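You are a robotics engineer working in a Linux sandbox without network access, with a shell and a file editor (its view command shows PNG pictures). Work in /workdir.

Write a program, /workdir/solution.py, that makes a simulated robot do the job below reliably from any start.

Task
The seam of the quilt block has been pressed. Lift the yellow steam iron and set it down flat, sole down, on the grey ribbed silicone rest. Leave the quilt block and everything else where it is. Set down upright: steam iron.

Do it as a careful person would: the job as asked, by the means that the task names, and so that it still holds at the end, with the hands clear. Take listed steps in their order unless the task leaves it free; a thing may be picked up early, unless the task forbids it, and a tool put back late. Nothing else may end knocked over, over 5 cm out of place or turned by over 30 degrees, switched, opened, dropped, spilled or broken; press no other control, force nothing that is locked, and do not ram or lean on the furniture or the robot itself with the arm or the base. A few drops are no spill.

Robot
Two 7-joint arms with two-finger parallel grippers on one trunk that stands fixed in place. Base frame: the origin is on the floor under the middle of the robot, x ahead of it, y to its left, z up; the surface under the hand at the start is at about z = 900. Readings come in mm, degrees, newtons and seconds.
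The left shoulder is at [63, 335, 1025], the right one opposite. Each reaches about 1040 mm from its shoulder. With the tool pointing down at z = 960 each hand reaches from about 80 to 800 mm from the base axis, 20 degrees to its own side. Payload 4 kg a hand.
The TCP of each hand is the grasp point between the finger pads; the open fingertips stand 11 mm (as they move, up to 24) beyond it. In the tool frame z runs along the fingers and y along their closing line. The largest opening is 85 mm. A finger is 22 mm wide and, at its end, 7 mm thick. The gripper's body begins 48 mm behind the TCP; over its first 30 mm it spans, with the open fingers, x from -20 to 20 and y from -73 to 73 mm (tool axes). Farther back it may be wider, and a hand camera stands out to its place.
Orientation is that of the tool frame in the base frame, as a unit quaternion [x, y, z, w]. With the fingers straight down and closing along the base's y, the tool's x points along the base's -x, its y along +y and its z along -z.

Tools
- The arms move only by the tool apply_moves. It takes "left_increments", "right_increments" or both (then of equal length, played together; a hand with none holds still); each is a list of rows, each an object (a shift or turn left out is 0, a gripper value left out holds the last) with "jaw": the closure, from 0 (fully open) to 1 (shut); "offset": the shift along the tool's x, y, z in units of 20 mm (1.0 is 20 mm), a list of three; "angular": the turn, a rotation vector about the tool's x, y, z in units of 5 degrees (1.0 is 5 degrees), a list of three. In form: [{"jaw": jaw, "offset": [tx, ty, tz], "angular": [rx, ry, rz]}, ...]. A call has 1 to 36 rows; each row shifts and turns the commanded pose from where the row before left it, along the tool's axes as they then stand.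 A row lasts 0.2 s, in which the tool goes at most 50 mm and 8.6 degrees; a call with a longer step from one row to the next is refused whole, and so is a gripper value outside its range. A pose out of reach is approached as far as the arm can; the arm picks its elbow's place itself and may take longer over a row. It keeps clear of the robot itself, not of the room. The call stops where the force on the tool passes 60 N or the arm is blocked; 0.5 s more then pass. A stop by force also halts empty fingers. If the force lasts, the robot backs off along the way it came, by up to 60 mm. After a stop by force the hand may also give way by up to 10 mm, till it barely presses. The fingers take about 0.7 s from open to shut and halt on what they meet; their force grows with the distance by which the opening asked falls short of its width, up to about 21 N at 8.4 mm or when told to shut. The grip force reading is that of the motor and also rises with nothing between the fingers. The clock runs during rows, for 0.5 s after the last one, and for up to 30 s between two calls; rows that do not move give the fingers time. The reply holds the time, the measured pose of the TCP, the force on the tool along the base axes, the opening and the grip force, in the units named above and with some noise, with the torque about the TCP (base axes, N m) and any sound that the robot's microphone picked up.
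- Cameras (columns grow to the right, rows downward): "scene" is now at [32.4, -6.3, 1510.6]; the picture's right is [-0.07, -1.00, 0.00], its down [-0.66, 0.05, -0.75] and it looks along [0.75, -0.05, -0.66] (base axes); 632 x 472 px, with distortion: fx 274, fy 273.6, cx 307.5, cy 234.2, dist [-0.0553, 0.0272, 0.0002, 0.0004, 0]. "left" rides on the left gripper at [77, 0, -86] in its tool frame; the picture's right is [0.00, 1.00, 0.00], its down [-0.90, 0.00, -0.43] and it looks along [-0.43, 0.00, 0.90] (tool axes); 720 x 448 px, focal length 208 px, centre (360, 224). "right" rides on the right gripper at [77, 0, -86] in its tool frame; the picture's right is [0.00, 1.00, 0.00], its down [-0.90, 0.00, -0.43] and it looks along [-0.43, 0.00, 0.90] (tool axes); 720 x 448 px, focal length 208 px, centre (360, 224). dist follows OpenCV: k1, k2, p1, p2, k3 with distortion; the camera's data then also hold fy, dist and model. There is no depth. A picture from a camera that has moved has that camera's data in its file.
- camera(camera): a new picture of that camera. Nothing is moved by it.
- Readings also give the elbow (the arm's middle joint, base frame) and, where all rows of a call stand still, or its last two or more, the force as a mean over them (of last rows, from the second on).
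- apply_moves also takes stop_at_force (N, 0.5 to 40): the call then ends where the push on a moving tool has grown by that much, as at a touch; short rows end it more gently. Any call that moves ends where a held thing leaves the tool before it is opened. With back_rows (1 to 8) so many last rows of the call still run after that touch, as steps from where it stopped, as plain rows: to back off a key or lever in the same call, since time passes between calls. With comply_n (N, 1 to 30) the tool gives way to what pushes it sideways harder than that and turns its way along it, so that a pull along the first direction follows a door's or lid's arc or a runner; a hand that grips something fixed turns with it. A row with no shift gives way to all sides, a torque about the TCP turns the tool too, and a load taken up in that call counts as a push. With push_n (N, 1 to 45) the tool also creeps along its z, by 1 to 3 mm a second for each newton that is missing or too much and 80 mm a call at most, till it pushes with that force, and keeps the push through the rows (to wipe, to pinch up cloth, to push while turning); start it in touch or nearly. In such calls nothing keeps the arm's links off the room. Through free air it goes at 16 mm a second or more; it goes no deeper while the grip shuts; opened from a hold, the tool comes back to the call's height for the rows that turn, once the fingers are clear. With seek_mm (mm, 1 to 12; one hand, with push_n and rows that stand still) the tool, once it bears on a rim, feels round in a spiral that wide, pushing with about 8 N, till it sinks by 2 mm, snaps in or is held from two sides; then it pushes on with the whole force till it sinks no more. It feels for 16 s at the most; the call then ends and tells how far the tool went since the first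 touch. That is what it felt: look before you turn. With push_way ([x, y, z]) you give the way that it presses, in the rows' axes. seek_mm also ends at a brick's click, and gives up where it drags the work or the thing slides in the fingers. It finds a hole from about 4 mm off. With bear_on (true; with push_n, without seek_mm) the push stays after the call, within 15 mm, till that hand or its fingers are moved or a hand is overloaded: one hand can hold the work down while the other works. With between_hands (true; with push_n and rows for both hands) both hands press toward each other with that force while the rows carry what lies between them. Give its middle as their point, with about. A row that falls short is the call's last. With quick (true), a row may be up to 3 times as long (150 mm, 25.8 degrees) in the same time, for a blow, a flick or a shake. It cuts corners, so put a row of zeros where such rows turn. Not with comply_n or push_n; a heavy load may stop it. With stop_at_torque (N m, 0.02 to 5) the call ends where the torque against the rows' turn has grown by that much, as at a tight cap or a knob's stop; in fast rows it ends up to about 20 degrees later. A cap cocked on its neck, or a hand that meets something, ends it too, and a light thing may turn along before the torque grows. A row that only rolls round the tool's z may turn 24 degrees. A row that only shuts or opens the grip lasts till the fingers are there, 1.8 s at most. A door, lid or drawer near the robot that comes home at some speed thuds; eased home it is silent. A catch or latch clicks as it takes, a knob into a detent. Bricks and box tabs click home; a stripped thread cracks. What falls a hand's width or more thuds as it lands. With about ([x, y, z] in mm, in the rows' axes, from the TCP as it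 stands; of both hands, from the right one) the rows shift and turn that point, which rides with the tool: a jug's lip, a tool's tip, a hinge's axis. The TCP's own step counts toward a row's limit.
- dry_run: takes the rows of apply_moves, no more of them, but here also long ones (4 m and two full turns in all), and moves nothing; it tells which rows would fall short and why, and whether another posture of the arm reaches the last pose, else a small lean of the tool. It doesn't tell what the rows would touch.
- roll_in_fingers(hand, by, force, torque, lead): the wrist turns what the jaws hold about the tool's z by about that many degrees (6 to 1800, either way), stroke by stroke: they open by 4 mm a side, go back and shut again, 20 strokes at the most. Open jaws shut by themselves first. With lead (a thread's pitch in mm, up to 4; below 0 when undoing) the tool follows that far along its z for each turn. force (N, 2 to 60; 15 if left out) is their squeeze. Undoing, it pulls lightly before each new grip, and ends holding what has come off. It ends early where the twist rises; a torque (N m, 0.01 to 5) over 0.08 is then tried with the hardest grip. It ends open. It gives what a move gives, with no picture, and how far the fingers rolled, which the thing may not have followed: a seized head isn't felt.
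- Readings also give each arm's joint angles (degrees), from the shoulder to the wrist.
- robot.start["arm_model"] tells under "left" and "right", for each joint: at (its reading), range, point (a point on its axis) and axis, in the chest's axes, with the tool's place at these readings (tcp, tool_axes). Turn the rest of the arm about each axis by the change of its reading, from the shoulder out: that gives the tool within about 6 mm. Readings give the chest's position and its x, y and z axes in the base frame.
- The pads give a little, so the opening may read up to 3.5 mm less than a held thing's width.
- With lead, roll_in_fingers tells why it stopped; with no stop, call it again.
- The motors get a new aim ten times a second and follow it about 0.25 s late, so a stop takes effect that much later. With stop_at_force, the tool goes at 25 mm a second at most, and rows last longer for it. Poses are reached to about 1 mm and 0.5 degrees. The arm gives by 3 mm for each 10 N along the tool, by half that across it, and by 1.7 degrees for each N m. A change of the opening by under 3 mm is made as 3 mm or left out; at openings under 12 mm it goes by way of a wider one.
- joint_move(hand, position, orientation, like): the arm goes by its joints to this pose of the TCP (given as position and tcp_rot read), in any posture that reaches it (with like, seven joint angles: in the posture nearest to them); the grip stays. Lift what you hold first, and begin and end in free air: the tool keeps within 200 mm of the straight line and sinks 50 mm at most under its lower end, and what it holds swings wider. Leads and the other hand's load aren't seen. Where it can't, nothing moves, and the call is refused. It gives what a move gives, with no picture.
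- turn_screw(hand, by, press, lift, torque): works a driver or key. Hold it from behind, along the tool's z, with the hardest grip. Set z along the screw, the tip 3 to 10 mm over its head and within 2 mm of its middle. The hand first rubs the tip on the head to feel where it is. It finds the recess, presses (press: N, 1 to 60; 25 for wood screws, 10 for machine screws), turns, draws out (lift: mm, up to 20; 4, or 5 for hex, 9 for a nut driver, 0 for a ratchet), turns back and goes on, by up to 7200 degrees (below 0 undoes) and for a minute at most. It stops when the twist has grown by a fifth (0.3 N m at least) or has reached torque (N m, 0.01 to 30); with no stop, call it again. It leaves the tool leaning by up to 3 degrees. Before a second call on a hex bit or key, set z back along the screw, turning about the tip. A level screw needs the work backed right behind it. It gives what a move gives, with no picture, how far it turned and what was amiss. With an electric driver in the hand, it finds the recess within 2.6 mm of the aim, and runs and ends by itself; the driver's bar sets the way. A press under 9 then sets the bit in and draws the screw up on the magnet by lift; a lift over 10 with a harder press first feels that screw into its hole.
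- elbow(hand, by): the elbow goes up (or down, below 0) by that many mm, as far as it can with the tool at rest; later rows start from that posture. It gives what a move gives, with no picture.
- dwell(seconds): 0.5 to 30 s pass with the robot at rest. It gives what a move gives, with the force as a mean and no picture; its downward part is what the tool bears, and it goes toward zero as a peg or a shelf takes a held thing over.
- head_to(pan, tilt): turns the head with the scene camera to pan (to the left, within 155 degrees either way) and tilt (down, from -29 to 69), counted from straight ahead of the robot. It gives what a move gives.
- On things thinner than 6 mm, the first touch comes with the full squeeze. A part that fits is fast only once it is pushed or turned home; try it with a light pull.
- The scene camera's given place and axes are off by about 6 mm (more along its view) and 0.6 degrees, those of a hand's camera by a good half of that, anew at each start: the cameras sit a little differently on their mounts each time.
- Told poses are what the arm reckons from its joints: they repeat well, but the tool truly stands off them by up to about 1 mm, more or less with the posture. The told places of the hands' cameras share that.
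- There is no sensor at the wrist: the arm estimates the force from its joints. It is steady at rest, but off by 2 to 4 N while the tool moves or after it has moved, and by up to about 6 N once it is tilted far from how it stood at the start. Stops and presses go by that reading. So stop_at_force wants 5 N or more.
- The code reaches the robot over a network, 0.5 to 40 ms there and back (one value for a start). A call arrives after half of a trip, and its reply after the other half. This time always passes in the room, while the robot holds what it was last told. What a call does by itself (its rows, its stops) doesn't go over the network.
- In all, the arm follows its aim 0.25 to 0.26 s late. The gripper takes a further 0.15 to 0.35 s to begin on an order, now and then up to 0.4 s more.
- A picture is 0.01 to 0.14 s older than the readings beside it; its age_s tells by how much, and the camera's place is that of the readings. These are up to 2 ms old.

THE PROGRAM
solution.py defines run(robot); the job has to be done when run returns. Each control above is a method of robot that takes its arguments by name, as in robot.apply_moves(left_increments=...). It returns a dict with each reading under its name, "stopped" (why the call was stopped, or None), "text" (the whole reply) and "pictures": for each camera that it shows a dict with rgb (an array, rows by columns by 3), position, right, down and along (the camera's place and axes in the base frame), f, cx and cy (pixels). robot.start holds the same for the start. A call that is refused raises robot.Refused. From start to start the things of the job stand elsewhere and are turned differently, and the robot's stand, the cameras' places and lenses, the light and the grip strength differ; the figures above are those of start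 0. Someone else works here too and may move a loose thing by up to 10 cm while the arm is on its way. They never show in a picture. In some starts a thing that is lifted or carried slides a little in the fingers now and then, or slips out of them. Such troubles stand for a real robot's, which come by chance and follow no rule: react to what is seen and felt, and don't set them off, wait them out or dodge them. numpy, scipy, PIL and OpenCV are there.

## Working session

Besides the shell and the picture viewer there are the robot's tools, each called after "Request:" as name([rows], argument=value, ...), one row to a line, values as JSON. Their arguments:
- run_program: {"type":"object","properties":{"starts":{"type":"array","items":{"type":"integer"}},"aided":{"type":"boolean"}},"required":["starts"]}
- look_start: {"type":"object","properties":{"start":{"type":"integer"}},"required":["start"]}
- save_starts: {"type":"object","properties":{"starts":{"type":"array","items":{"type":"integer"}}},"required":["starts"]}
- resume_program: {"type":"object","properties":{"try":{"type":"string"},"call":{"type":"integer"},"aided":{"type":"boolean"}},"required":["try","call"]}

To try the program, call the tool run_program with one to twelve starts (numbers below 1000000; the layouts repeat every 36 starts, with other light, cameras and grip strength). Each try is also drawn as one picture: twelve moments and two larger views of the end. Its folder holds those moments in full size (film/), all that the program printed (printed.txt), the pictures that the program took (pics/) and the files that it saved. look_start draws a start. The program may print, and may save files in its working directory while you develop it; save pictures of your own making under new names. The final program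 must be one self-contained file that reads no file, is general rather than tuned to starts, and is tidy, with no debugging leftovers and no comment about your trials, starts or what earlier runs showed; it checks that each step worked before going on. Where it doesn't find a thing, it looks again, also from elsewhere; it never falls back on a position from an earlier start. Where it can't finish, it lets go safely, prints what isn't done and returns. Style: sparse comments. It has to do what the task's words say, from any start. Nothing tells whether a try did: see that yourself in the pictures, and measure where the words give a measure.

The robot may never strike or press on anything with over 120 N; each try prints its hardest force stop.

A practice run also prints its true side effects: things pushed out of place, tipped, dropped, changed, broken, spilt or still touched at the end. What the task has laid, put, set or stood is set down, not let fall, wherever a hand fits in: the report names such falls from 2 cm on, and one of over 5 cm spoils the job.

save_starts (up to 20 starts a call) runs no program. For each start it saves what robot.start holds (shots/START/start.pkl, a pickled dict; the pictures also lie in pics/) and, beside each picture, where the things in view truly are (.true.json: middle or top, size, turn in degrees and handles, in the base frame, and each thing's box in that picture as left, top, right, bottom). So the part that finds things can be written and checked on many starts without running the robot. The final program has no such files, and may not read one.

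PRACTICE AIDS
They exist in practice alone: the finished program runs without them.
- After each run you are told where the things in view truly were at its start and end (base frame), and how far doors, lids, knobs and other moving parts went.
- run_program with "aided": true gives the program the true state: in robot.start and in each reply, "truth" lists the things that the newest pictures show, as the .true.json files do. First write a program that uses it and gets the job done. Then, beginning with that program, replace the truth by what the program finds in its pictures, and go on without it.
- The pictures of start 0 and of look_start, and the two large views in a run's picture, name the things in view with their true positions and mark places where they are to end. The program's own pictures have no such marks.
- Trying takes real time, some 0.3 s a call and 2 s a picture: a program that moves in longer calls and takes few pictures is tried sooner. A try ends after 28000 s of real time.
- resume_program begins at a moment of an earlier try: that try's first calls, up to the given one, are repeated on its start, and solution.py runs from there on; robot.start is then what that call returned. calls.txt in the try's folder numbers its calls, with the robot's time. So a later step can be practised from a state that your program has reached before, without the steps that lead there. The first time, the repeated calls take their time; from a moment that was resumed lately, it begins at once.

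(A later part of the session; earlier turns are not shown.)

View /workdir/pics/z.png

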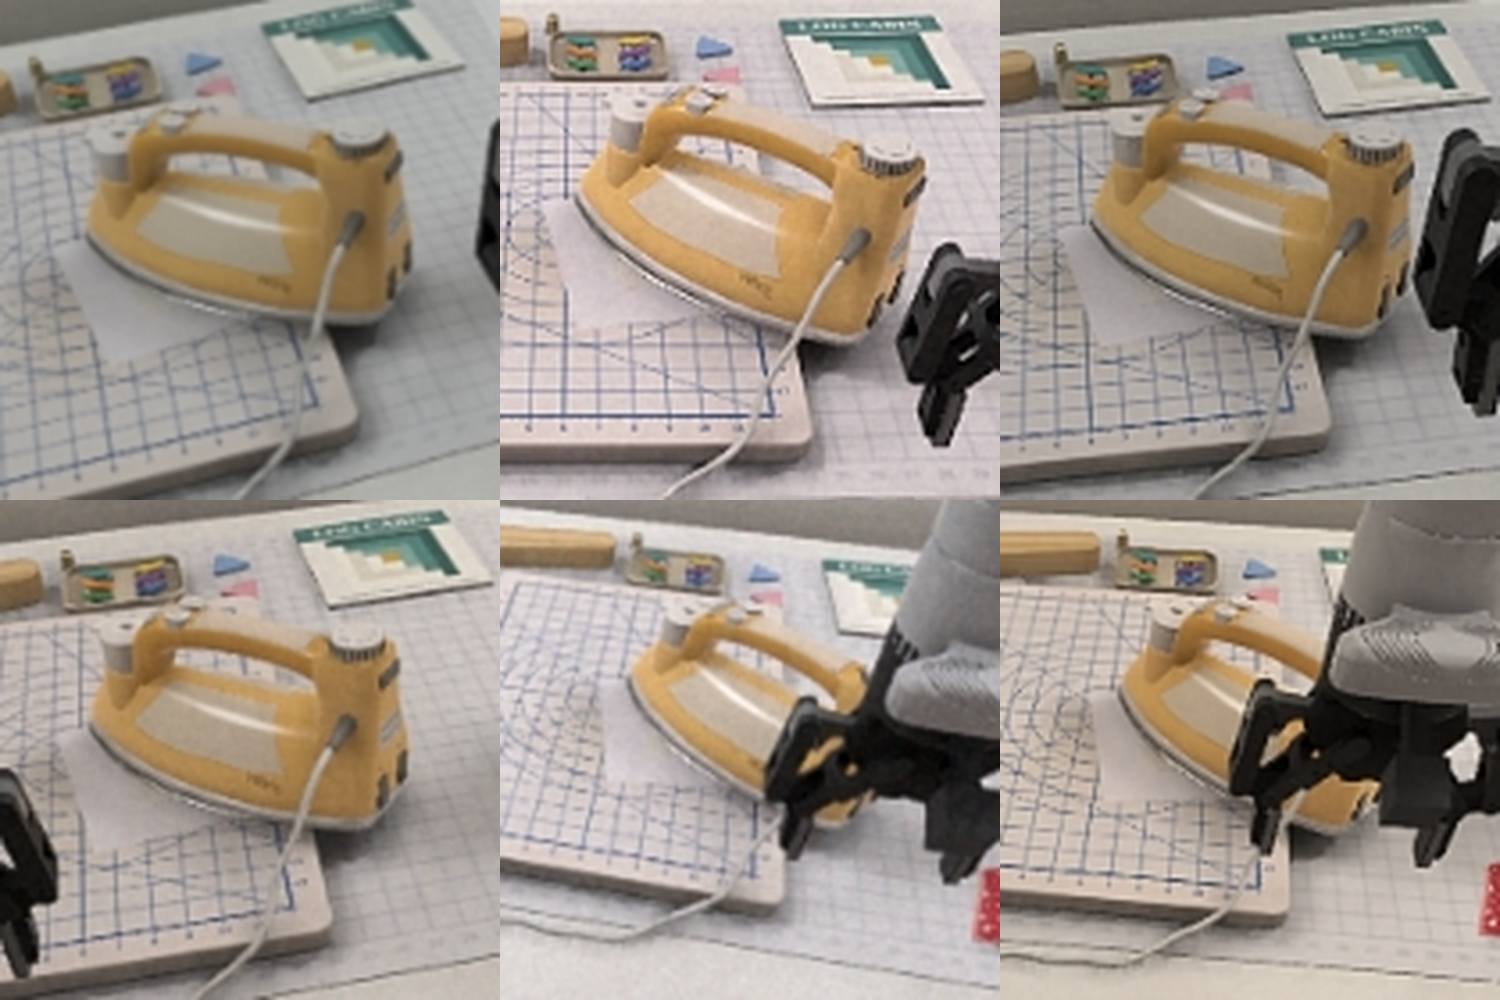

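```bash
cd /workdir; cat > kin.py <<'E'
import numpy as np, pickle
from scipy.spatial.transform import Rotation as Rot
from scipy.optimize import least_squares
class Arm:
    def __init__(s,start,side):
        m=start['arm_model'][side]
        s.at=np.array(m['at']); s.rng=np.array(m['range']); s.p=np.array(m['point'])+start['chest position']
        s.a=np.array(m['axis']); s.a/=np.linalg.norm(s.a,axis=1)[:,None]
        s.tcp=np.array(m['tcp'])+start['chest position']; s.R=np.array(m['tool_axes']).T
    def fk(s,q,pts=False):
        Rs=Rot.from_rotvec(s.a*np.radians(q-s.at)[:,None]).as_matrix()
        R=np.eye(3);t=np.zeros(3);P=[];A=[]
        for i in range(7):
            P.append(R@s.p[i]+t);A.append(R@s.a[i])
            t=t+R@(s.p[i]-Rs[i]@s.p[i]);R=R@Rs[i]
        if pts: return R@s.tcp+t,R@s.R,np.array(P),np.array(A)
        return R@s.tcp+t,R@s.R
    def ik(s,p,R,q0,margin=3,it=100):
        q=np.array(q0,float)
        for _ in range(it):
            t,Q,P,A=s.fk(q,True)
            e=np.r_[p-t,200*Rot.from_matrix(R@Q.T).as_rotvec()]
            if np.linalg.norm(e)<0.1:break
            J=np.vstack([np.cross(A,t-P).T,200*A.T])
            free=np.ones(7,bool)
            for _ in range(3):
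                Jf=J*free
                dq=np.degrees(Jf.T@np.linalg.solve(Jf@Jf.T+100*np.eye(6),e))
                dq*=min(1,10/max(abs(dq).max(),1e-9))
                bad=((q+dq<s.rng[:,0]+margin)&(dq<0))|((q+dq>s.rng[:,1]-margin)&(dq>0))
                if not bad.any():break
                free&=~bad
            q=np.clip(q+dq,s.rng[:,0]+margin,s.rng[:,1]-margin)
        return q,np.linalg.norm(e)
def grasp_R(yaw,theta,phi,flip):
    # iron axes u(nose) v(left) w(up); tool z down, leaning theta toward the nose and phi toward the right
    R0=np.array([[-1,0,0],[0,1,0],[0,0,-1.]])
    if flip: R0=R0@np.diag([-1,-1,1.])
    return Rot.from_euler('z',yaw,degrees=True).as_matrix()@Rot.from_euler('x',-phi,degrees=True).as_matrix()@Rot.from_euler('y',-theta,degrees=True).as_matrix()@R0
if __name__=='__main__':
    st=pickle.load(open('shots/0/start.pkl','rb'))
    print(grasp_R(0,30,20,True)[:,2])
    for side in('right','left'):
        A=Arm(st,side); sh=A.p[1]
        print(side,np.linalg.norm(A.p[3]-A.p[1]),np.linalg.norm(A.p[5]-A.p[3]),np.linalg.norm(A.p[5]-A.tcp))
        for H in[(870,-67),(870,-117),(820,-67),(820,-167),(770,-66),(770,-166)]:
            p=np.array([*H,1055.])
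            print(H)
            for phi in ((0,10,20,30) if side=='right' else (30,45,60,75)):
                print('  phi',phi,[int(np.linalg.norm(p-309.5*grasp_R(52,th,phi,True)[:,2]-sh)) for th in(0,10,20,30,35,40,45,50)])
E
python3 kin.py
```

```text
[ 0.5        -0.29619813 -0.81379768]
right 420.77873045105315 314.4799675655033 309.50006462034844
(870, -67)
  phi 0 [919, 876, 832, 788, 767, 746, 726, 707]
  phi 10 [890, 847, 803, 760, 739, 720, 701, 684]
  phi 20 [862, 817, 773, 731, 711, 692, 675, 660]
  phi 30 [834, 788, 743, 702, 683, 665, 650, 636]
(870, -117)
  phi 0 [905, 864, 822, 781, 760, 740, 721, 703]
  phi 10 [875, 833, 791, 750, 730, 712, 694, 678]
  phi 20 [844, 801, 758, 718, 700, 682, 666, 652]
  phi 30 [813, 769, 726, 687, 669, 653, 639, 627]
(820, -67)
  phi 0 [875, 832, 788, 743, 722, 700, 680, 661]
  phi 10 [848, 804, 759, 715, 694, 674, 655, 637]
  phi 20 [820, 775, 730, 687, 667, 648, 630, 614]
  phi 30 [793, 746, 701, 659, 639, 621, 605, 590]
(820, -167)
  phi 0 [850, 810, 770, 730, 711, 692, 673, 656]
  phi 10 [817, 777, 737, 698, 679, 661, 645, 629]
  phi 20 [785, 743, 703, 664, 647, 630, 615, 602]
  phi 30 [752, 709, 669, 631, 614, 599, 586, 574]
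(770, -66)
  phi 0 [832, 789, 744, 699, 677, 655, 635, 615]
  phi 10 [806, 762, 717, 672, 651, 630, 610, 592]
  phi 20 [780, 734, 689, 645, 624, 604, 586, 569]
  phi 30 [754, 707, 661, 617, 597, 578, 561, 546]
(770, -166)
  phi 0 [805, 766, 726, 685, 665, 646, 627, 609]
  phi 10 [774, 734, 693, 653, 634, 616, 599, 583]
  phi 20 [742, 701, 659, 620, 602, 585, 569, 555]
  phi 30 [711, 667, 626, 587, 570, 554, 540, 528]
left 420.7482620284961 314.4379907072299 309.50006462034867
(870, -67)
  phi 30 [807, 798, 793, 794, 796, 800, 805, 811]
  phi 45 [732, 722, 721, 728, 734, 742, 752, 764]
  phi 60 [667, 658, 659, 672, 682, 694, 708, 725]
  phi 75 [621, 612, 616, 633, 645, 661, 678, 698]
(870, -117)
  phi 30 [828, 821, 819, 823, 826, 831, 837, 845]
  phi 45 [752, 745, 747, 757, 765, 774, 785, 798]
  phi 60 [686, 681, 686, 701, 713, 726, 742, 759]
  phi 75 [640, 635, 643, 663, 677, 693, 712, 733]
(820, -67)
  phi 30 [765, 757, 754, 756, 760, 764, 769, 776]
  phi 45 [689, 681, 682, 690, 697, 706, 717, 729]
  phi 60 [623, 615, 619, 633, 644, 657, 672, 689]
  phi 75 [576, 568, 574, 593, 607, 623, 642, 662]
(820, -167)
  phi 30 [811, 808, 811, 819, 824, 831, 839, 847]
  phi 45 [734, 732, 739, 753, 763, 774, 787, 801]
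  phi 60 [667, 667, 677, 698, 711, 727, 744, 763]
  phi 75 [620, 621, 634, 659, 676, 694, 715, 737]
(770, -66)
  phi 30 [724, 718, 716, 720, 724, 729, 735, 742]
  phi 45 [647, 641, 643, 653, 661, 671, 682, 695]
  phi 60 [579, 573, 579, 596, 607, 621, 637, 655]
  phi 75 [530, 525, 533, 555, 570, 587, 607, 628]
(770, -166)
  phi 30 [772, 771, 776, 785, 791, 799, 807, 816]
  phi 45 [694, 695, 703, 719, 730, 742, 755, 770]
  phi 60 [626, 628, 641, 664, 678, 695, 712, 732]
  phi 75 [578, 581, 597, 625, 642, 662, 683, 706]
```

```bash
cd /workdir; cat > lib.py <<'E'
import numpy as np, pickle
from scipy.spatial.transform import Rotation as Rot
def Rz(a): return Rot.from_euler('z',a,degrees=True).as_matrix()
def grasp_R(yaw,theta,phi,flip):
    R0=np.array([[-1,0,0],[0,1,0],[0,0,-1.]])
    if flip: R0=R0@np.diag([-1,-1,1.])
    return Rz(yaw)@Rot.from_euler('x',-phi,degrees=True).as_matrix()@Rot.from_euler('y',-theta,degrees=True).as_matrix()@R0
def pose(r,s): return np.array(r[s+'_position'],float),Rot.from_quat(r[s+'_tcp_rot']).as_matrix()
def rows_to(p,R,way,step=40,turn=8):
    rows=[]
    for q,Q in way:
        q=np.array(q,float)
        w=Rot.from_matrix(R.T@Q).as_rotvec()
        n=max(1,int(np.ceil(max(np.linalg.norm(q-p)/step,np.degrees(np.linalg.norm(w))/turn))))
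        d=(q-p)/n; dR=Rot.from_rotvec(w/n).as_matrix()
        for i in range(n):
            rows.append({'offset':(R.T@d/20).tolist(),'angular':(np.degrees(w/n)/5).tolist()})
            R=R@dR
        p=q
    return rows
class Bot:
    def __init__(s,robot): s.robot=robot; s.r=robot.start; s.n=0
    def show(s,side,tag=''):
        r=s.r;p,R=pose(r,side)
        print(tag,'t',r['time'],side,p,'z',R[:,2].round(3),'F',r[side+'_wrist_force'],'T',r[side+'_ft_torque'],'w',r[side+'_grip_width'],r[side+'_grip_force'],'q',r[side+'_joint angles'],'stop',r['stopped'])
    def go(s,side,way,step=40,turn=8,jaw=None,**kw):
        p,R=pose(s.r,side); rows=rows_to(p,R,way,step,turn)
        if jaw is not None: rows[0]['jaw']=jaw
        for i in range(0,len(rows),36):
            s.r=s.robot.apply_moves(**{side+'_increments':rows[i:i+36]},**kw)
            if s.r['stopped']: break
        s.show(side,'go err %.1f'%np.linalg.norm(pose(s.r,side)[0]-way[-1][0]))
        return s.r
    def pic(s,cam,name=None):
        r=s.robot.camera(camera=cam); P=r['pictures'][cam]
        if name: pickle.dump({'pic':P,'truth':r.get('truth')},open(name+'.pkl','wb'))
        return P
    def truth(s,name,r=None):
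        t=(r or s.robot.start)['truth']
        if isinstance(t,dict):
            t=t.get('things',t)
        if isinstance(t,dict):
            t=[x for v in t.values() for x in (v['things'] if isinstance(v,dict) else v)]
        return [x for x in t if x['name']==name][0]
E
cat > body.py <<'E'
def run(robot):
    b=Bot(robot)
    print(str(robot.start['truth'])[:300])
    I=b.truth('steam iron'); c=np.array(I['centre']); yaw=I['yaw']
    def W(u,v,z): 
        q=c+Rz(yaw)@[u,v,0]; q[2]=z; return q
    p,R=pose(b.r,'left')
    b.go('left',[(np.array([300,480,1250.]),R)])
    print(b.r['text']); print(list(b.r.keys()), list(b.r.get('pictures',{}).keys()))
    b.pic('scene','s0')
    views=[(W(-150,120,1200),grasp_R(0,0,0,0)),
           (W(-150,0,1200),grasp_R(52,20,0,0)),
           (W(-90,0,1170),grasp_R(52,25,0,0)),
           (W(-30,30,1150),grasp_R(52,25,20,0)),
           (W(-30,100,1130),grasp_R(-38,25,0,0)),
           (W(-30,130,1060),grasp_R(-38,60,0,0)),
           (W(-30,130,1150),grasp_R(-38,30,0,0)),
           ]
    for i,v in enumerate(views):
        b.go('right',[v]); b.pic('right',f'v{i}')
    b.pic('scene','s1')
E
cat lib.py body.py > solution.py
```

```text
(no output)
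```

Request:
run_program(starts=[29], aided=true)

```text
start 29: the program ran to its end; ended at 18 s after 17 calls; force stops 0; side effects: none; picture: runs/004_start29/film.png
truly, at the start (base frame, mm): steam iron middle [791.0, -90.0, 997.0], turned 52.0 degrees; silicone iron rest middle [367.0, -123.0, 903.0], turned -180.0 degrees; iron cord middle [569.0, 215.0, 921.0]; iron steam button middle [800.0, -62.0, 1063.0], slid to -0.0 (shut 0.0, open 4.0); iron heat dial middle [714.0, -187.0, 1073.0], turned to 0.0 degrees (shut 0.0, open 210.0); sewn centre patches middle [783.0, -31.0, 926.0], its own corners [[749.0, -5.0, 926.0], [760.0, -68.0, 926.0], [817.0, -58.0, 926.0], [807.0, 5.0, 926.0]], 100% lying open; iron spray button middle [816.0, -75.0, 1063.0], slid to -0.0 (shut 0.0, open 4.0); iron filler lid middle [848.0, -18.0, 1033.0], turned to -0.0 degrees (shut 0.0, open 88.0); started quilt block middle [802.0, -41.0, 926.0], its own corners [[700.0, 32.0, 926.0], [729.0, -143.0, 926.0], [904.0, -114.0, 930.0], [875.0, 61.0, 926.0]], 100% lying open
truly, at the end (base frame, mm): steam iron middle [791.0, -90.0, 997.0], turned 52.0 degrees; silicone iron rest middle [367.0, -123.0, 903.0], turned -180.0 degrees; iron steam button middle [800.0, -62.0, 1063.0], slid to -0.0 (shut 0.0, open 4.0); iron spray button middle [816.0, -75.0, 1063.0], slid to -0.0 (shut 0.0, open 4.0); iron heat dial middle [714.0, -187.0, 1073.0], turned to 0.0 degrees (shut 0.0, open 210.0); iron filler lid middle [848.0, -18.0, 1033.0], turned to -0.0 degrees (shut 0.0, open 88.0); sewn centre patches middle [783.0, -31.0, 926.0], its own corners [[749.0, -5.0, 926.0], [760.0, -68.0, 926.0], [817.0, -58.0, 926.0], [807.0, 5.0, 926.0]], 100%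 lying open; started quilt block middle [802.0, -41.0, 926.0], its own corners [[700.0, 32.0, 926.0], [729.0, -143.0, 926.0], [904.0, -114.0, 930.0], [875.0, 61.0, 926.0]], 100% lying open; pressing board middle [834.0, 40.0, 914.0], turned -91.0 degrees; iron cord middle [569.0, 215.0, 921.0]; checked fabric strip middle [633.0, -332.0, 903.0], its own corners [[588.0, -301.0, 903.0], [588.0, -339.0, 903.0], [679.0, -360.0, 903.0], [678.0, -323.0, 903.0]], 100% lying open; flowered fabric strip middle [634.0, -337.0, 904.0], its own corners [[589.0, -307.0, 904.0], [590.0, -344.0, 904.0], [680.0, -365.0, 903.0], [679.0, -328.0, 903.0]], 100% lying open; dotted fabric strip middle [636.0, -340.0, 906.0], its own corners [[587.0, -317.0, 906.0], [592.0, -352.0, 903.0], [685.0, -363.0, 904.0], [679.0, -326.0, 903.0]], 100% lying open
truly, parts that move: iron steam button slides from 0 (shut) to 4 (open) mm: -0 at the start, -0 to -0 on the way, -0 at the end; iron heat dial turns from 0 (shut) to 210 (open) degrees: 0 at the start, 0 to 0 on the way, 0 at the end; iron spray button slides from 0 (shut) to 4 (open) mm: -0 at the start, -0 to -0 on the way, -0 at the end; iron filler lid turns from 0 (shut) to 88 (open) degrees: -0 at the start, -0 to -0 on the way, -0 at the end; bobbin cover slides from 0 (shut) to 45 (open) mm: 0 at the start, 0 to 0 on the way, 0 at the end; thread tension dial turns from -90 (shut) to 90 (open) degrees: -0 at the start, -0 to -0 on the way, -0 at the end; thread take-up lever turns from 0 (shut) to 48 (open) degrees: 0.2 at the start, 0.2 to 0.2 on the way, 0.2 at the end; needle bar slides from 0 (shut) to 24 (open) mm: 0.1 at the start, 0.1 to 0.1 on the way, 0.1 at the end
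 117.5, 175.5]
left_elbow: [25.9, 502.0, 1408.0]
left hand out of reach, approached as far as the arm can: row 10 (row 10: joint 6, 7 at its end (1 is at the shoulder); short by 8.0 mm and 0.0 degrees)
right_position: [313.0, -208.8, 1217.0]
right_tcp_rot: [0.0, 1.0, 0.001, -0.001]
right_wrist_force: [0.2, -0.6, -0.2]
right_ft_torque: [0.14, -0.06, -0.02]
right_grip_width: 85.3
right_grip_force: 0.0
right_joint angles: [80.5, -6.8, 47.3, 79.3, 5.1, 105.3, 147.9]
right_elbow: [60.0, -376.0, 1443.1]
left joints allow a turn about the tool's z of: [0.0, -360.0]
chest position: [-0.1, -0.1, 1024.7]
chest axes: [[1.0, 0.0001, 0.0], [-0.0001, 1.0, 0.0], [0.0, 0.0, 1.0]]
head pan, tilt: [-20.6, 48.6]
['stopped', 'text', 'time', 'left_position', 'left_tcp_rot', 'left_wrist_force', 'left_ft_torque', 'left_grip_width', 'left_grip_force', 'left_joint angles', 'left_elbow', 'left hand out of reach, approached as far as the arm can', 'right_position', 'right_tcp_rot', 'right_wrist_force', 'right_ft_torque', 'right_grip_width', 'right_grip_force', 'right_joint angles', 'right_elbow', "left joints allow a turn about the tool's z of", 'chest position', 'chest axes', 'head pan, tilt', 'truth', 'pictures'] []
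go err 50.8 t 6.8 right [ 554.9 -147.  1201.6] z [-0.002  0.002 -1.   ] F [-0.8, 0.2, -0.2] T [-0.08, -0.28, 0.15] w 85.3 0.1 q [20.1, 36.6, 0.2, 25.2, -0.2, 118.2, 159.9] stop None
go err 75.0 t 9.5 right [ 629.2 -180.  1200.3] z [ 0.153  0.121 -0.981] F [-1.3, -0.4, -0.9] T [0.21, -0.24, 0.05] w 85.3 0.1 q [-0.1, 49.4, -95.0, 23.8, 73.4, 117.4, 175.4] stop None
go err 103.9 t 10.5 right [ 636.7 -178.3 1196.8] z [ 0.171  0.141 -0.975] F [-0.1, -0.2, -1.5] T [0.13, -0.19, -0.09] w 85.3 0.0 q [-1.2, 51.5, -104.3, 26.0, 80.9, 117.4, 175.5] stop None
go err 136.3 t 11.3 right [ 643.8 -171.1 1192.2] z [ 0.2    0.135 -0.971] F [-1.0, -1.6, -0.1] T [0.33, -0.18, -0.15] w 85.3 0.1 q [-0.8, 53.5, -111.1, 28.6, 88.1, 117.5, 175.2] stop None
go err 9.7 t 14.2 right [ 689.6  -60.4 1132.6] z [ 0.348 -0.236 -0.907] F [0.5, -1.0, 0.3] T [0.25, 0.1, -0.05] w 85.3 0.1 q [33.3, 58.8, -72.0, 1.5, 95.9, 109.5, 121.5] stop None
go err 0.5 t 16.1 right [ 670.1  -33.9 1059.6] z [ 0.682 -0.533 -0.5  ] F [-0.9, -1.8, -0.9] T [0.13, -0.19, 0.16] w 85.3 0.1 q [28.8, 57.1, -53.3, 58.8, 99.2, 103.2, 71.8] stop None
go err 2.0 t 18.2 right [ 668.6  -34.8 1149.3] z [ 0.399 -0.302 -0.866] F [-1.4, -0.3, -0.5] T [0.14, -0.29, -0.02] w 85.3 0.1 q [38.2, 58.1, -59.0, 2.2, 89.3, 110.5, 115.7] stop None
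```

```bash
cd /workdir; ls runs/004_start29 runs/004_start29/pics; head -c 1500 runs/004_start29/printed.txt; cat > mont.py <<'E'
import sys
from PIL import Image
out,cols=sys.argv[1],int(sys.argv[2]); ims=[Image.open(f).convert('RGB') for f in sys.argv[3:]]
w=max(i.width for i in ims);h=max(i.height for i in ims)
W=Image.new('RGB',(w*cols,h*((len(ims)+cols-1)//cols)))
for j,i in enumerate(ims): W.paste(i,((j%cols)*w,(j//cols)*h))
W.save(out)
E
python3 mont.py pics/a.png 2 $(ls runs/004_start29/pics/*.png | grep -v 000_ | sed -n '1,2p;5,8p')
```

```text
runs/004_start29:
calls.txt
film
film.png
pics
printed.txt
s0.pkl
s1.pkl
solution.py
v0.pkl
v1.pkl
v2.pkl
v3.pkl
v4.pkl
v5.pkl
v6.pkl

runs/004_start29/pics:
000_left.json
000_left.png
000_right.json
000_right.png
000_scene.json
000_scene.png
002_scene.json
002_scene.png
004_right.json
004_right.png
007_right.json
007_right.png
009_right.json
009_right.png
011_right.json
011_right.png
013_right.json
013_right.png
016_right.json
016_right.png
018_right.json
018_right.png
019_scene.json
019_scene.png
[{'name': 'steam iron', 'centre': [791.0, -90.0, 997.0], 'size': [302.0, 129.0, 142.0], 'yaw': 52.0, 'tilt': 0, 'foot_top_z': [925.0, 1068.0], 'handles': [[770.0, -116.0, 1055.0]]}, {'name': 'silicone iron rest', 'centre': [367.0, -123.0, 903.0], 'size': [145.0, 300.0, 6.0], 'yaw': -180.0, 'tilt': 0
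go err 7.9 t 4.1 left [ 302.1  473.4 1246.3] z [ 0.002 -0.004 -1.   ] F [-0.8, -0.7, 1.4] T [0.09, -0.19, 0.03] w 85.3 0.2 q [-96.6, 25.3, -112.0, 69.8, 26.4, 117.5, 175.5] stop None
time: 4.1
left_position: [302.1, 473.4, 1246.3]
left_tcp_rot: [0.0, 1.0, -0.002, 0.001]
left_wrist_force: [-0.8, -0.7, 1.4]
left_ft_torque: [0.09, -0.19, 0.03]
left_grip_width: 85.3
left_grip_force: 0.2
left_joint angles: [-96.6, 25.3, -112.0, 69.8, 26.4, 117.5, 175.5]
left_elbow: [25.9, 502.0, 1408.0]
left hand out of reach, approached as far as the arm can: row 10 (row 10: joint 6, 7 at its end (1 is at the shoulder); short by 8.0 mm and 0.0 degrees)
right_position: [313.0, -208.8, 1217.0]
right_tcp_rot: [0.0, 1.0, 0.001, -0.001]
right_wrist_force: [0.2, -0.6, -0.2]
right_ft_torque: [0.14, -0.06, -0.02]
right_grip_width: 85.3
right_grip_force: 0.0
right_joint angles: [80.5, -6.8, 47.3, 79.3, 5.1, 105.3, 147.9]
right_elbow: [60.0, -376.0, 1443.1]
left joints allow a turn about the tool's z of: [0.0, -360.0]
chest position: [-0.1, -0.1, 1024.7]
chest axes: [[1.0, 0.0001, 0.0], [-0.0001, 1.0, 0.0], [0.0, 0.0, 1.0]]
head pan, tilt: [-20.6, 48.6]
['stopped', 'text', 'time', 'left_position', 'left_tcp_rot
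```

View /workdir/pics/a.png

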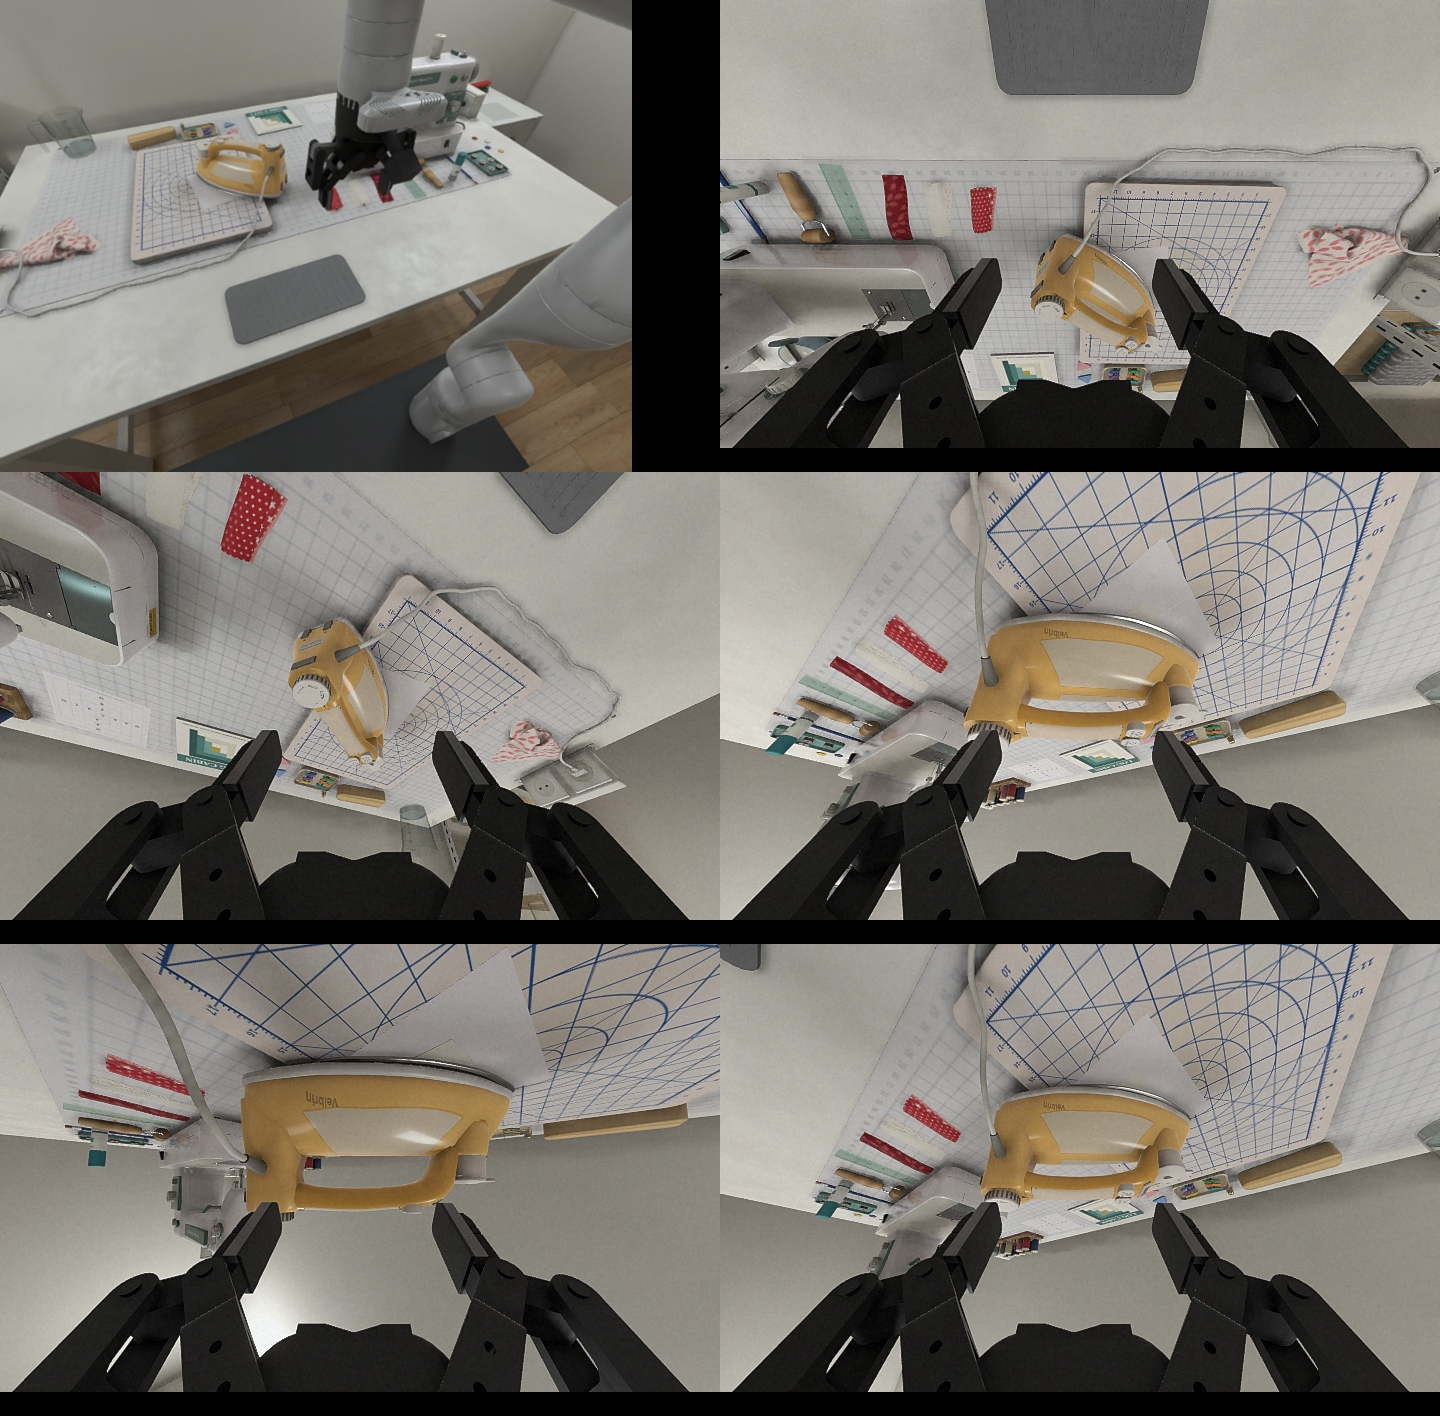

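```bash
cd /workdir; cat > rect.py <<'E'
import numpy as np,cv2,pickle
from lib import Rz
def project(P,X):
    d=np.asarray(X,float)-P['position']
    z=d@P['along'];x=d@P['right']/z;y=d@P['down']/z
    if 'dist' in P:
        k1,k2,p1,p2,k3=P['dist'];r=x*x+y*y;g=1+k1*r+k2*r*r+k3*r**3
        x,y=x*g+2*p1*x*y+p2*(r+2*x*x),y*g+p1*(r+2*y*y)+2*p2*x*y
    return np.stack([P['f']*x+P['cx'],P.get('fy',P['f'])*y+P['cy']],-1)
def plane(P,o,a,b,ar,br,sc=3,grid=20):
    A,B=np.meshgrid(np.arange(ar[0],ar[1],1/sc),np.arange(br[1],br[0],-1/sc))
    uv=project(P,o+A[...,None]*a+B[...,None]*b).astype(np.float32)-0.5
    im=cv2.remap(P['rgb'],uv[...,0],uv[...,1],cv2.INTER_CUBIC)
    if grid:
        ov=im.copy()
        for t in range(int(np.ceil(ar[0]/grid))*grid,ar[1],grid):
            x=int((t-ar[0])*sc);cv2.line(ov,(x,0),(x,9999),(0,0,255),1);cv2.putText(im,str(t),(x+2,12),0,.4,(255,0,0));cv2.putText(ov,str(t),(x+2,12),0,.4,(255,0,0))
        for t in range(int(np.ceil(br[0]/grid))*grid,br[1],grid):
            y=int((br[1]-t)*sc);cv2.line(ov,(0,y),(9999,y),(0,0,255),1);cv2.putText(im,str(t),(2,y-2),0,.4,(255,0,0));cv2.putText(ov,str(t),(2,y-2),0,.4,(255,0,0))
        im=cv2.addWeighted(im,.65,ov,.35,0)
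    return im
if __name__=='__main__':
    R=Rz(52);o=np.array([791,-90,0.])
    L=lambda n:pickle.load(open(f'runs/004_start29/{n}.pkl','rb'))['pic']
    a=plane(L('v5'),o,R[:,0],R[:,2],(-190,190),(900,1100))
    b=plane(L('v3'),o+[0,0,1062],R[:,0],R[:,1],(-190,190),(-80,80))
    print(L('v5')['position'],R.T@(L('v5')['position']-o),R.T@(L('v3')['position']-o))
    cv2.imwrite('pics/a.png',np.vstack([a,b])[...,::-1])
E
python3 rect.py
```

```text
[ 582.5   35.7 1035.5] [ -29.31246588  241.68888958 1035.5       ] [-242.93285884   98.64788947 1256.8       ]
```

View /workdir/pics/a.png

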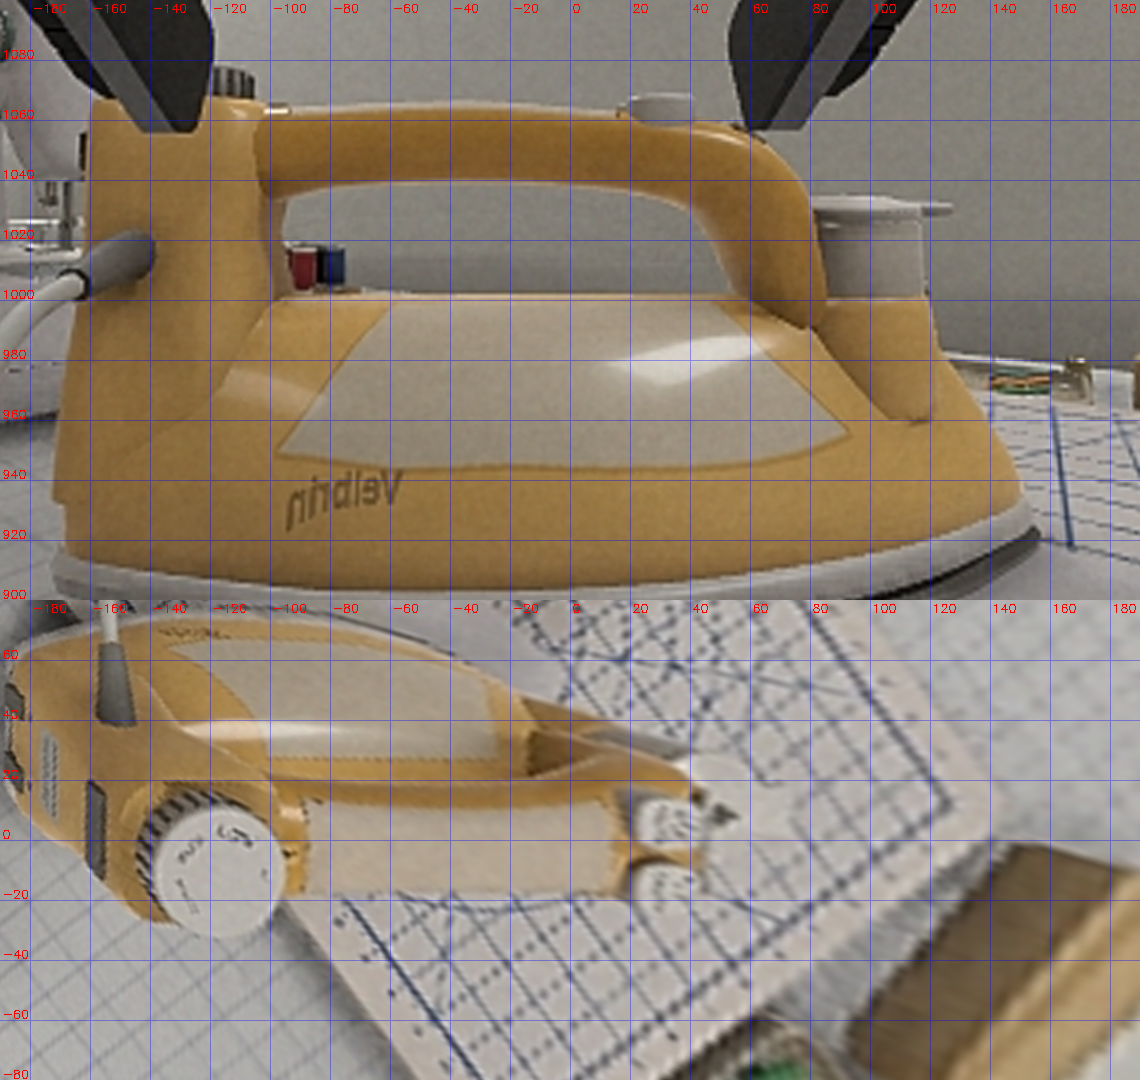

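```bash
cd /workdir; cat > body.py <<'E'
def run(robot):
    b=Bot(robot)
    I=b.truth('steam iron'); c=np.array(I['centre']); yaw=I['yaw']
    S=b.truth('silicone iron rest'); rc=np.array(S['centre']); ry=(S['yaw']+90)%180
    def W(u,v,z,c=c,yaw=yaw): 
        q=c+Rz(yaw)@[u,v,0]; q[2]=z; return q
    def tr(tag):
        b.pic('scene',tag)
        r=robot.dwell(seconds=0.5); b.r=r; b.show('right',tag)
        for t in r['truth']:
            if t['name'] in('steam iron','iron cord'): print('   ',t)
    robot.head_to(pan=0,tilt=48)
    b.go('left',[(np.array([380,470,1200.]),grasp_R(-30,0,0,0))])
    th=35; u0=-15
    G=grasp_R(yaw,th,0,1)
    b.go('right',[(np.array([500,-220,1180.]),grasp_R(-64,0,0,0)),(W(u0,0,1052)-G[:,2]*100,G)])
    b.pic('right','pre')
    b.go('right',[(W(u0,0,1052),G)],step=20)
    tr('open')
    b.r=robot.apply_moves(right_increments=[{'jaw':1},{},{}]); b.show('right','closed')
    b.pic('right','closed')
    tr('closed')
    b.go('right',[(W(u0,0,1052+50),G)],step=10)
    tr('lifted'); b.pic('right','lifted')
    G2=grasp_R(ry,th,0,1)
    b.go('right',[(W(u0,0,1052+50,rc,ry),G2)],step=15,turn=3)
    tr('over'); b.pic('right','over')
    b.go('right',[(W(u0,0,1052-20+15,rc,ry),G2)],step=10)
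    tr('near')
    b.go('right',[(W(u0,0,1052-20-8,rc,ry),G2)],step=3,stop_at_force=12)
    tr('down')
    b.r=robot.apply_moves(right_increments=[{'jaw':0},{},{}]); b.show('right','opened')
    p,R=pose(b.r,'right')
    b.go('right',[(p-R[:,2]*60+[0,0,60],R)],step=20)
    tr('end'); b.pic('right','endr')
E
cat lib.py body.py > solution.py
```

```text
(no output)
```

Request:
run_program(starts=[12], aided=true)

```text
start 12: the program ran to its end; ended at 39 s after 30 calls; force stops 0; side effects: none; picture: runs/005_start12/film.png
truly, at the start (base frame, mm): steam iron middle [791.0, -90.0, 997.0], turned 52.0 degrees; silicone iron rest middle [398.0, 97.0, 903.0], turned 3.0 degrees; iron cord middle [569.0, 215.0, 921.0]; iron heat dial middle [714.0, -187.0, 1073.0], turned to 0.0 degrees (shut 0.0, open 210.0); checked fabric strip middle [633.0, -332.0, 903.0], its own corners [[588.0, -301.0, 903.0], [588.0, -339.0, 903.0], [679.0, -360.0, 903.0], [678.0, -323.0, 903.0]], 100% lying open; flowered fabric strip middle [634.0, -337.0, 904.0], its own corners [[589.0, -307.0, 904.0], [590.0, -344.0, 904.0], [680.0, -365.0, 903.0], [679.0, -328.0, 903.0]], 100% lying open; dotted fabric strip middle [636.0, -340.0, 906.0], its own corners [[587.0, -317.0, 906.0], [592.0, -352.0, 903.0], [685.0, -363.0, 904.0], [679.0, -326.0, 903.0]], 100% lying open
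truly, at the end (base frame, mm): steam iron middle [400.0, 106.0, 977.0], turned 93.0 degrees; silicone iron rest middle [343.0, 123.0, 903.0], turned -12.0 degrees; iron heat dial middle [406.0, -18.0, 1054.0], turned to 0.0 degrees (shut 0.0, open 210.0); iron steam button middle [388.0, 132.0, 1043.0], slid to -0.0 (shut 0.0, open 4.0); iron spray button middle [409.0, 134.0, 1043.0], slid to -0.0 (shut 0.0, open 4.0); iron filler lid middle [395.0, 197.0, 1012.0], turned to -0.0 degrees (shut 0.0, open 88.0); iron cord middle [497.0, 228.0, 918.0]; iron plug middle [700.0, 558.0, 955.0], turned 0.0 degrees; leaf print cotton middle [716.0, 419.0, 912.0], its own corners [[661.0, 376.0, 903.0], [687.0, 305.0, 905.0], [831.0, 403.0, 908.0], [718.0, 563.0, 900.0]], 52% lying open; sewn centre patches middle [783.0, -31.0, 926.0], its own corners [[749.0, -5.0, 926.0], [760.0, -68.0, 926.0], [817.0, -58.0, 926.0], [807.0, 5.0, 926.0]], 100% lying open
truly, parts that move: iron heat dial turns from 0 (shut) to 210 (open) degrees: 0 at the start, 0 to 0 on the way, 0 at the end; iron spray button slides from 0 (shut) to 4 (open) mm: -0 at the start, -0 to -0 on the way, -0 at the end; iron steam button slides from 0 (shut) to 4 (open) mm: -0 at the start, -0 to -0 on the way, -0 at the end; iron filler lid turns from 0 (shut) to 88 (open) degrees: -0 at the start, -0 to -0 on the way, -0 at the end; bobbin cover slides from 0 (shut) to 45 (open) mm: 0 at the start, 0 to 0 on the way, 0 at the end; thread tension dial turns from -90 (shut) to 90 (open) degrees: -0 at the start, -0 to -0 on the way, -0 at the end
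.0]], 'top_z': 1039.0}
go err 2.2 t 28.9 right [ 397.5   82.5 1048.7] z [-0.031  0.568 -0.823] F [0.0, 0.4, -11.9] T [-0.29, 0.25, 0.1] w 35.1 33.9 q [36.2, 18.0, 2.8, 94.8, -38.1, 54.5, 78.7] stop None
near t 30.0 right [ 397.9   82.2 1048.7] z [-0.032  0.569 -0.822] F [0.0, 0.4, -12.2] T [-0.27, 0.27, 0.08] w 35.1 33.1 q [36.2, 18.0, 2.8, 94.8, -38.2, 54.5, 78.8] stop None
    {'name': 'steam iron', 'centre': [397.0, 104.0, 993.0], 'size': [302.0, 129.0, 142.0], 'yaw': 93.0, 'tilt': 7, 'foot_top_z': [905.0, 1081.0], 'handles': [[399.0, 64.0, 1046.0]]}
    {'name': 'iron cord', 'centre': [498.0, 228.0, 919.0], 'corners': [[700.0, 528.0, 955.0], [566.0, 488.0, 906.0], [294.0, -26.0, 956.0], [356.0, -32.0, 908.0]], 'top_z': 997.0}
go err 15.0 t 32.2 right [ 399.7   84.2 1038.8] z [-0.023  0.58  -0.814] F [-0.2, 2.6, -9.6] T [-0.1, 0.15, -0.01] w 35.1 33.7 q [35.3, 18.5, 1.9, 96.6, -39.9, 52.0, 81.3] stop stopped in row 8 (right hand): the force on the tool changed by as much as was asked; the commanded pose now lies on the row's line, as far along as the tool got
down t 33.2 right [ 399.4   83.1 1039.6] z [-0.023  0.58  -0.814] F [0.5, 2.7, -8.7] T [-0.1, 0.16, 0.07] w 35.1 33.4 q [35.2, 18.3, 1.9, 96.7, -39.9, 52.1, 81.4] stop None
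    {'name': 'steam iron', 'centre': [399.0, 101.0, 983.0], 'size': [302.0, 129.0, 142.0], 'yaw': 93.0, 'tilt': 3, 'foot_top_z': [904.0, 1062.0], 'handles': [[400.0, 65.0, 1040.0]]}
    {'name': 'iron cord', 'centre': [497.0, 227.0, 918.0], 'corners': [[700.0, 528.0, 955.0], [567.0, 488.0, 906.0], [294.0, -30.0, 955.0], [356.0, -32.0, 908.0]], 'top_z': 995.0}
opened t 35.8 right [ 399.    83.3 1039.5] z [-0.022  0.582 -0.813] F [0.7, 0.9, 0.1] T [-0.28, 0.1, 0.04] w 85.2 0.1 q [35.1, 18.3, 1.7, 96.7, -39.9, 52.0, 81.7] stop None
go err 1.7 t 37.5 right [ 401.3   48.1 1146.9] z [-0.024  0.575 -0.818] F [0.8, 0.8, -0.5] T [-0.14, 0.07, 0.15] w 85.2 0.0 q [32.5, 12.2, 3.6, 84.4, -34.0, 69.6, 72.0] stop None
end t 38.6 right [ 400.9   48.2 1146.7] z [-0.026  0.574 -0.818] F [0.7, 0.8, -0.2] T [-0.16, 0.07, 0.17] w 85.2 0.0 q [32.5, 12.2, 3.6, 84.4, -34.1, 69.6, 72.1] stop None
    {'name': 'steam iron', 'centre': [400.0, 106.0, 977.0], 'size': [302.0, 129.0, 142.0], 'yaw': 93.0, 'tilt': 0, 'foot_top_z': [906.0, 1048.0], 'handles': [[401.0, 72.0, 1035.0]]}
    {'name': 'iron cord', 'centre': [497.0, 228.0, 918.0], 'corners': [[700.0, 528.0, 955.0], [567.0, 488.0, 906.0], [295.0, -26.0, 955.0], [356.0, -32.0, 908.0]], 'top_z': 996.0}
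```

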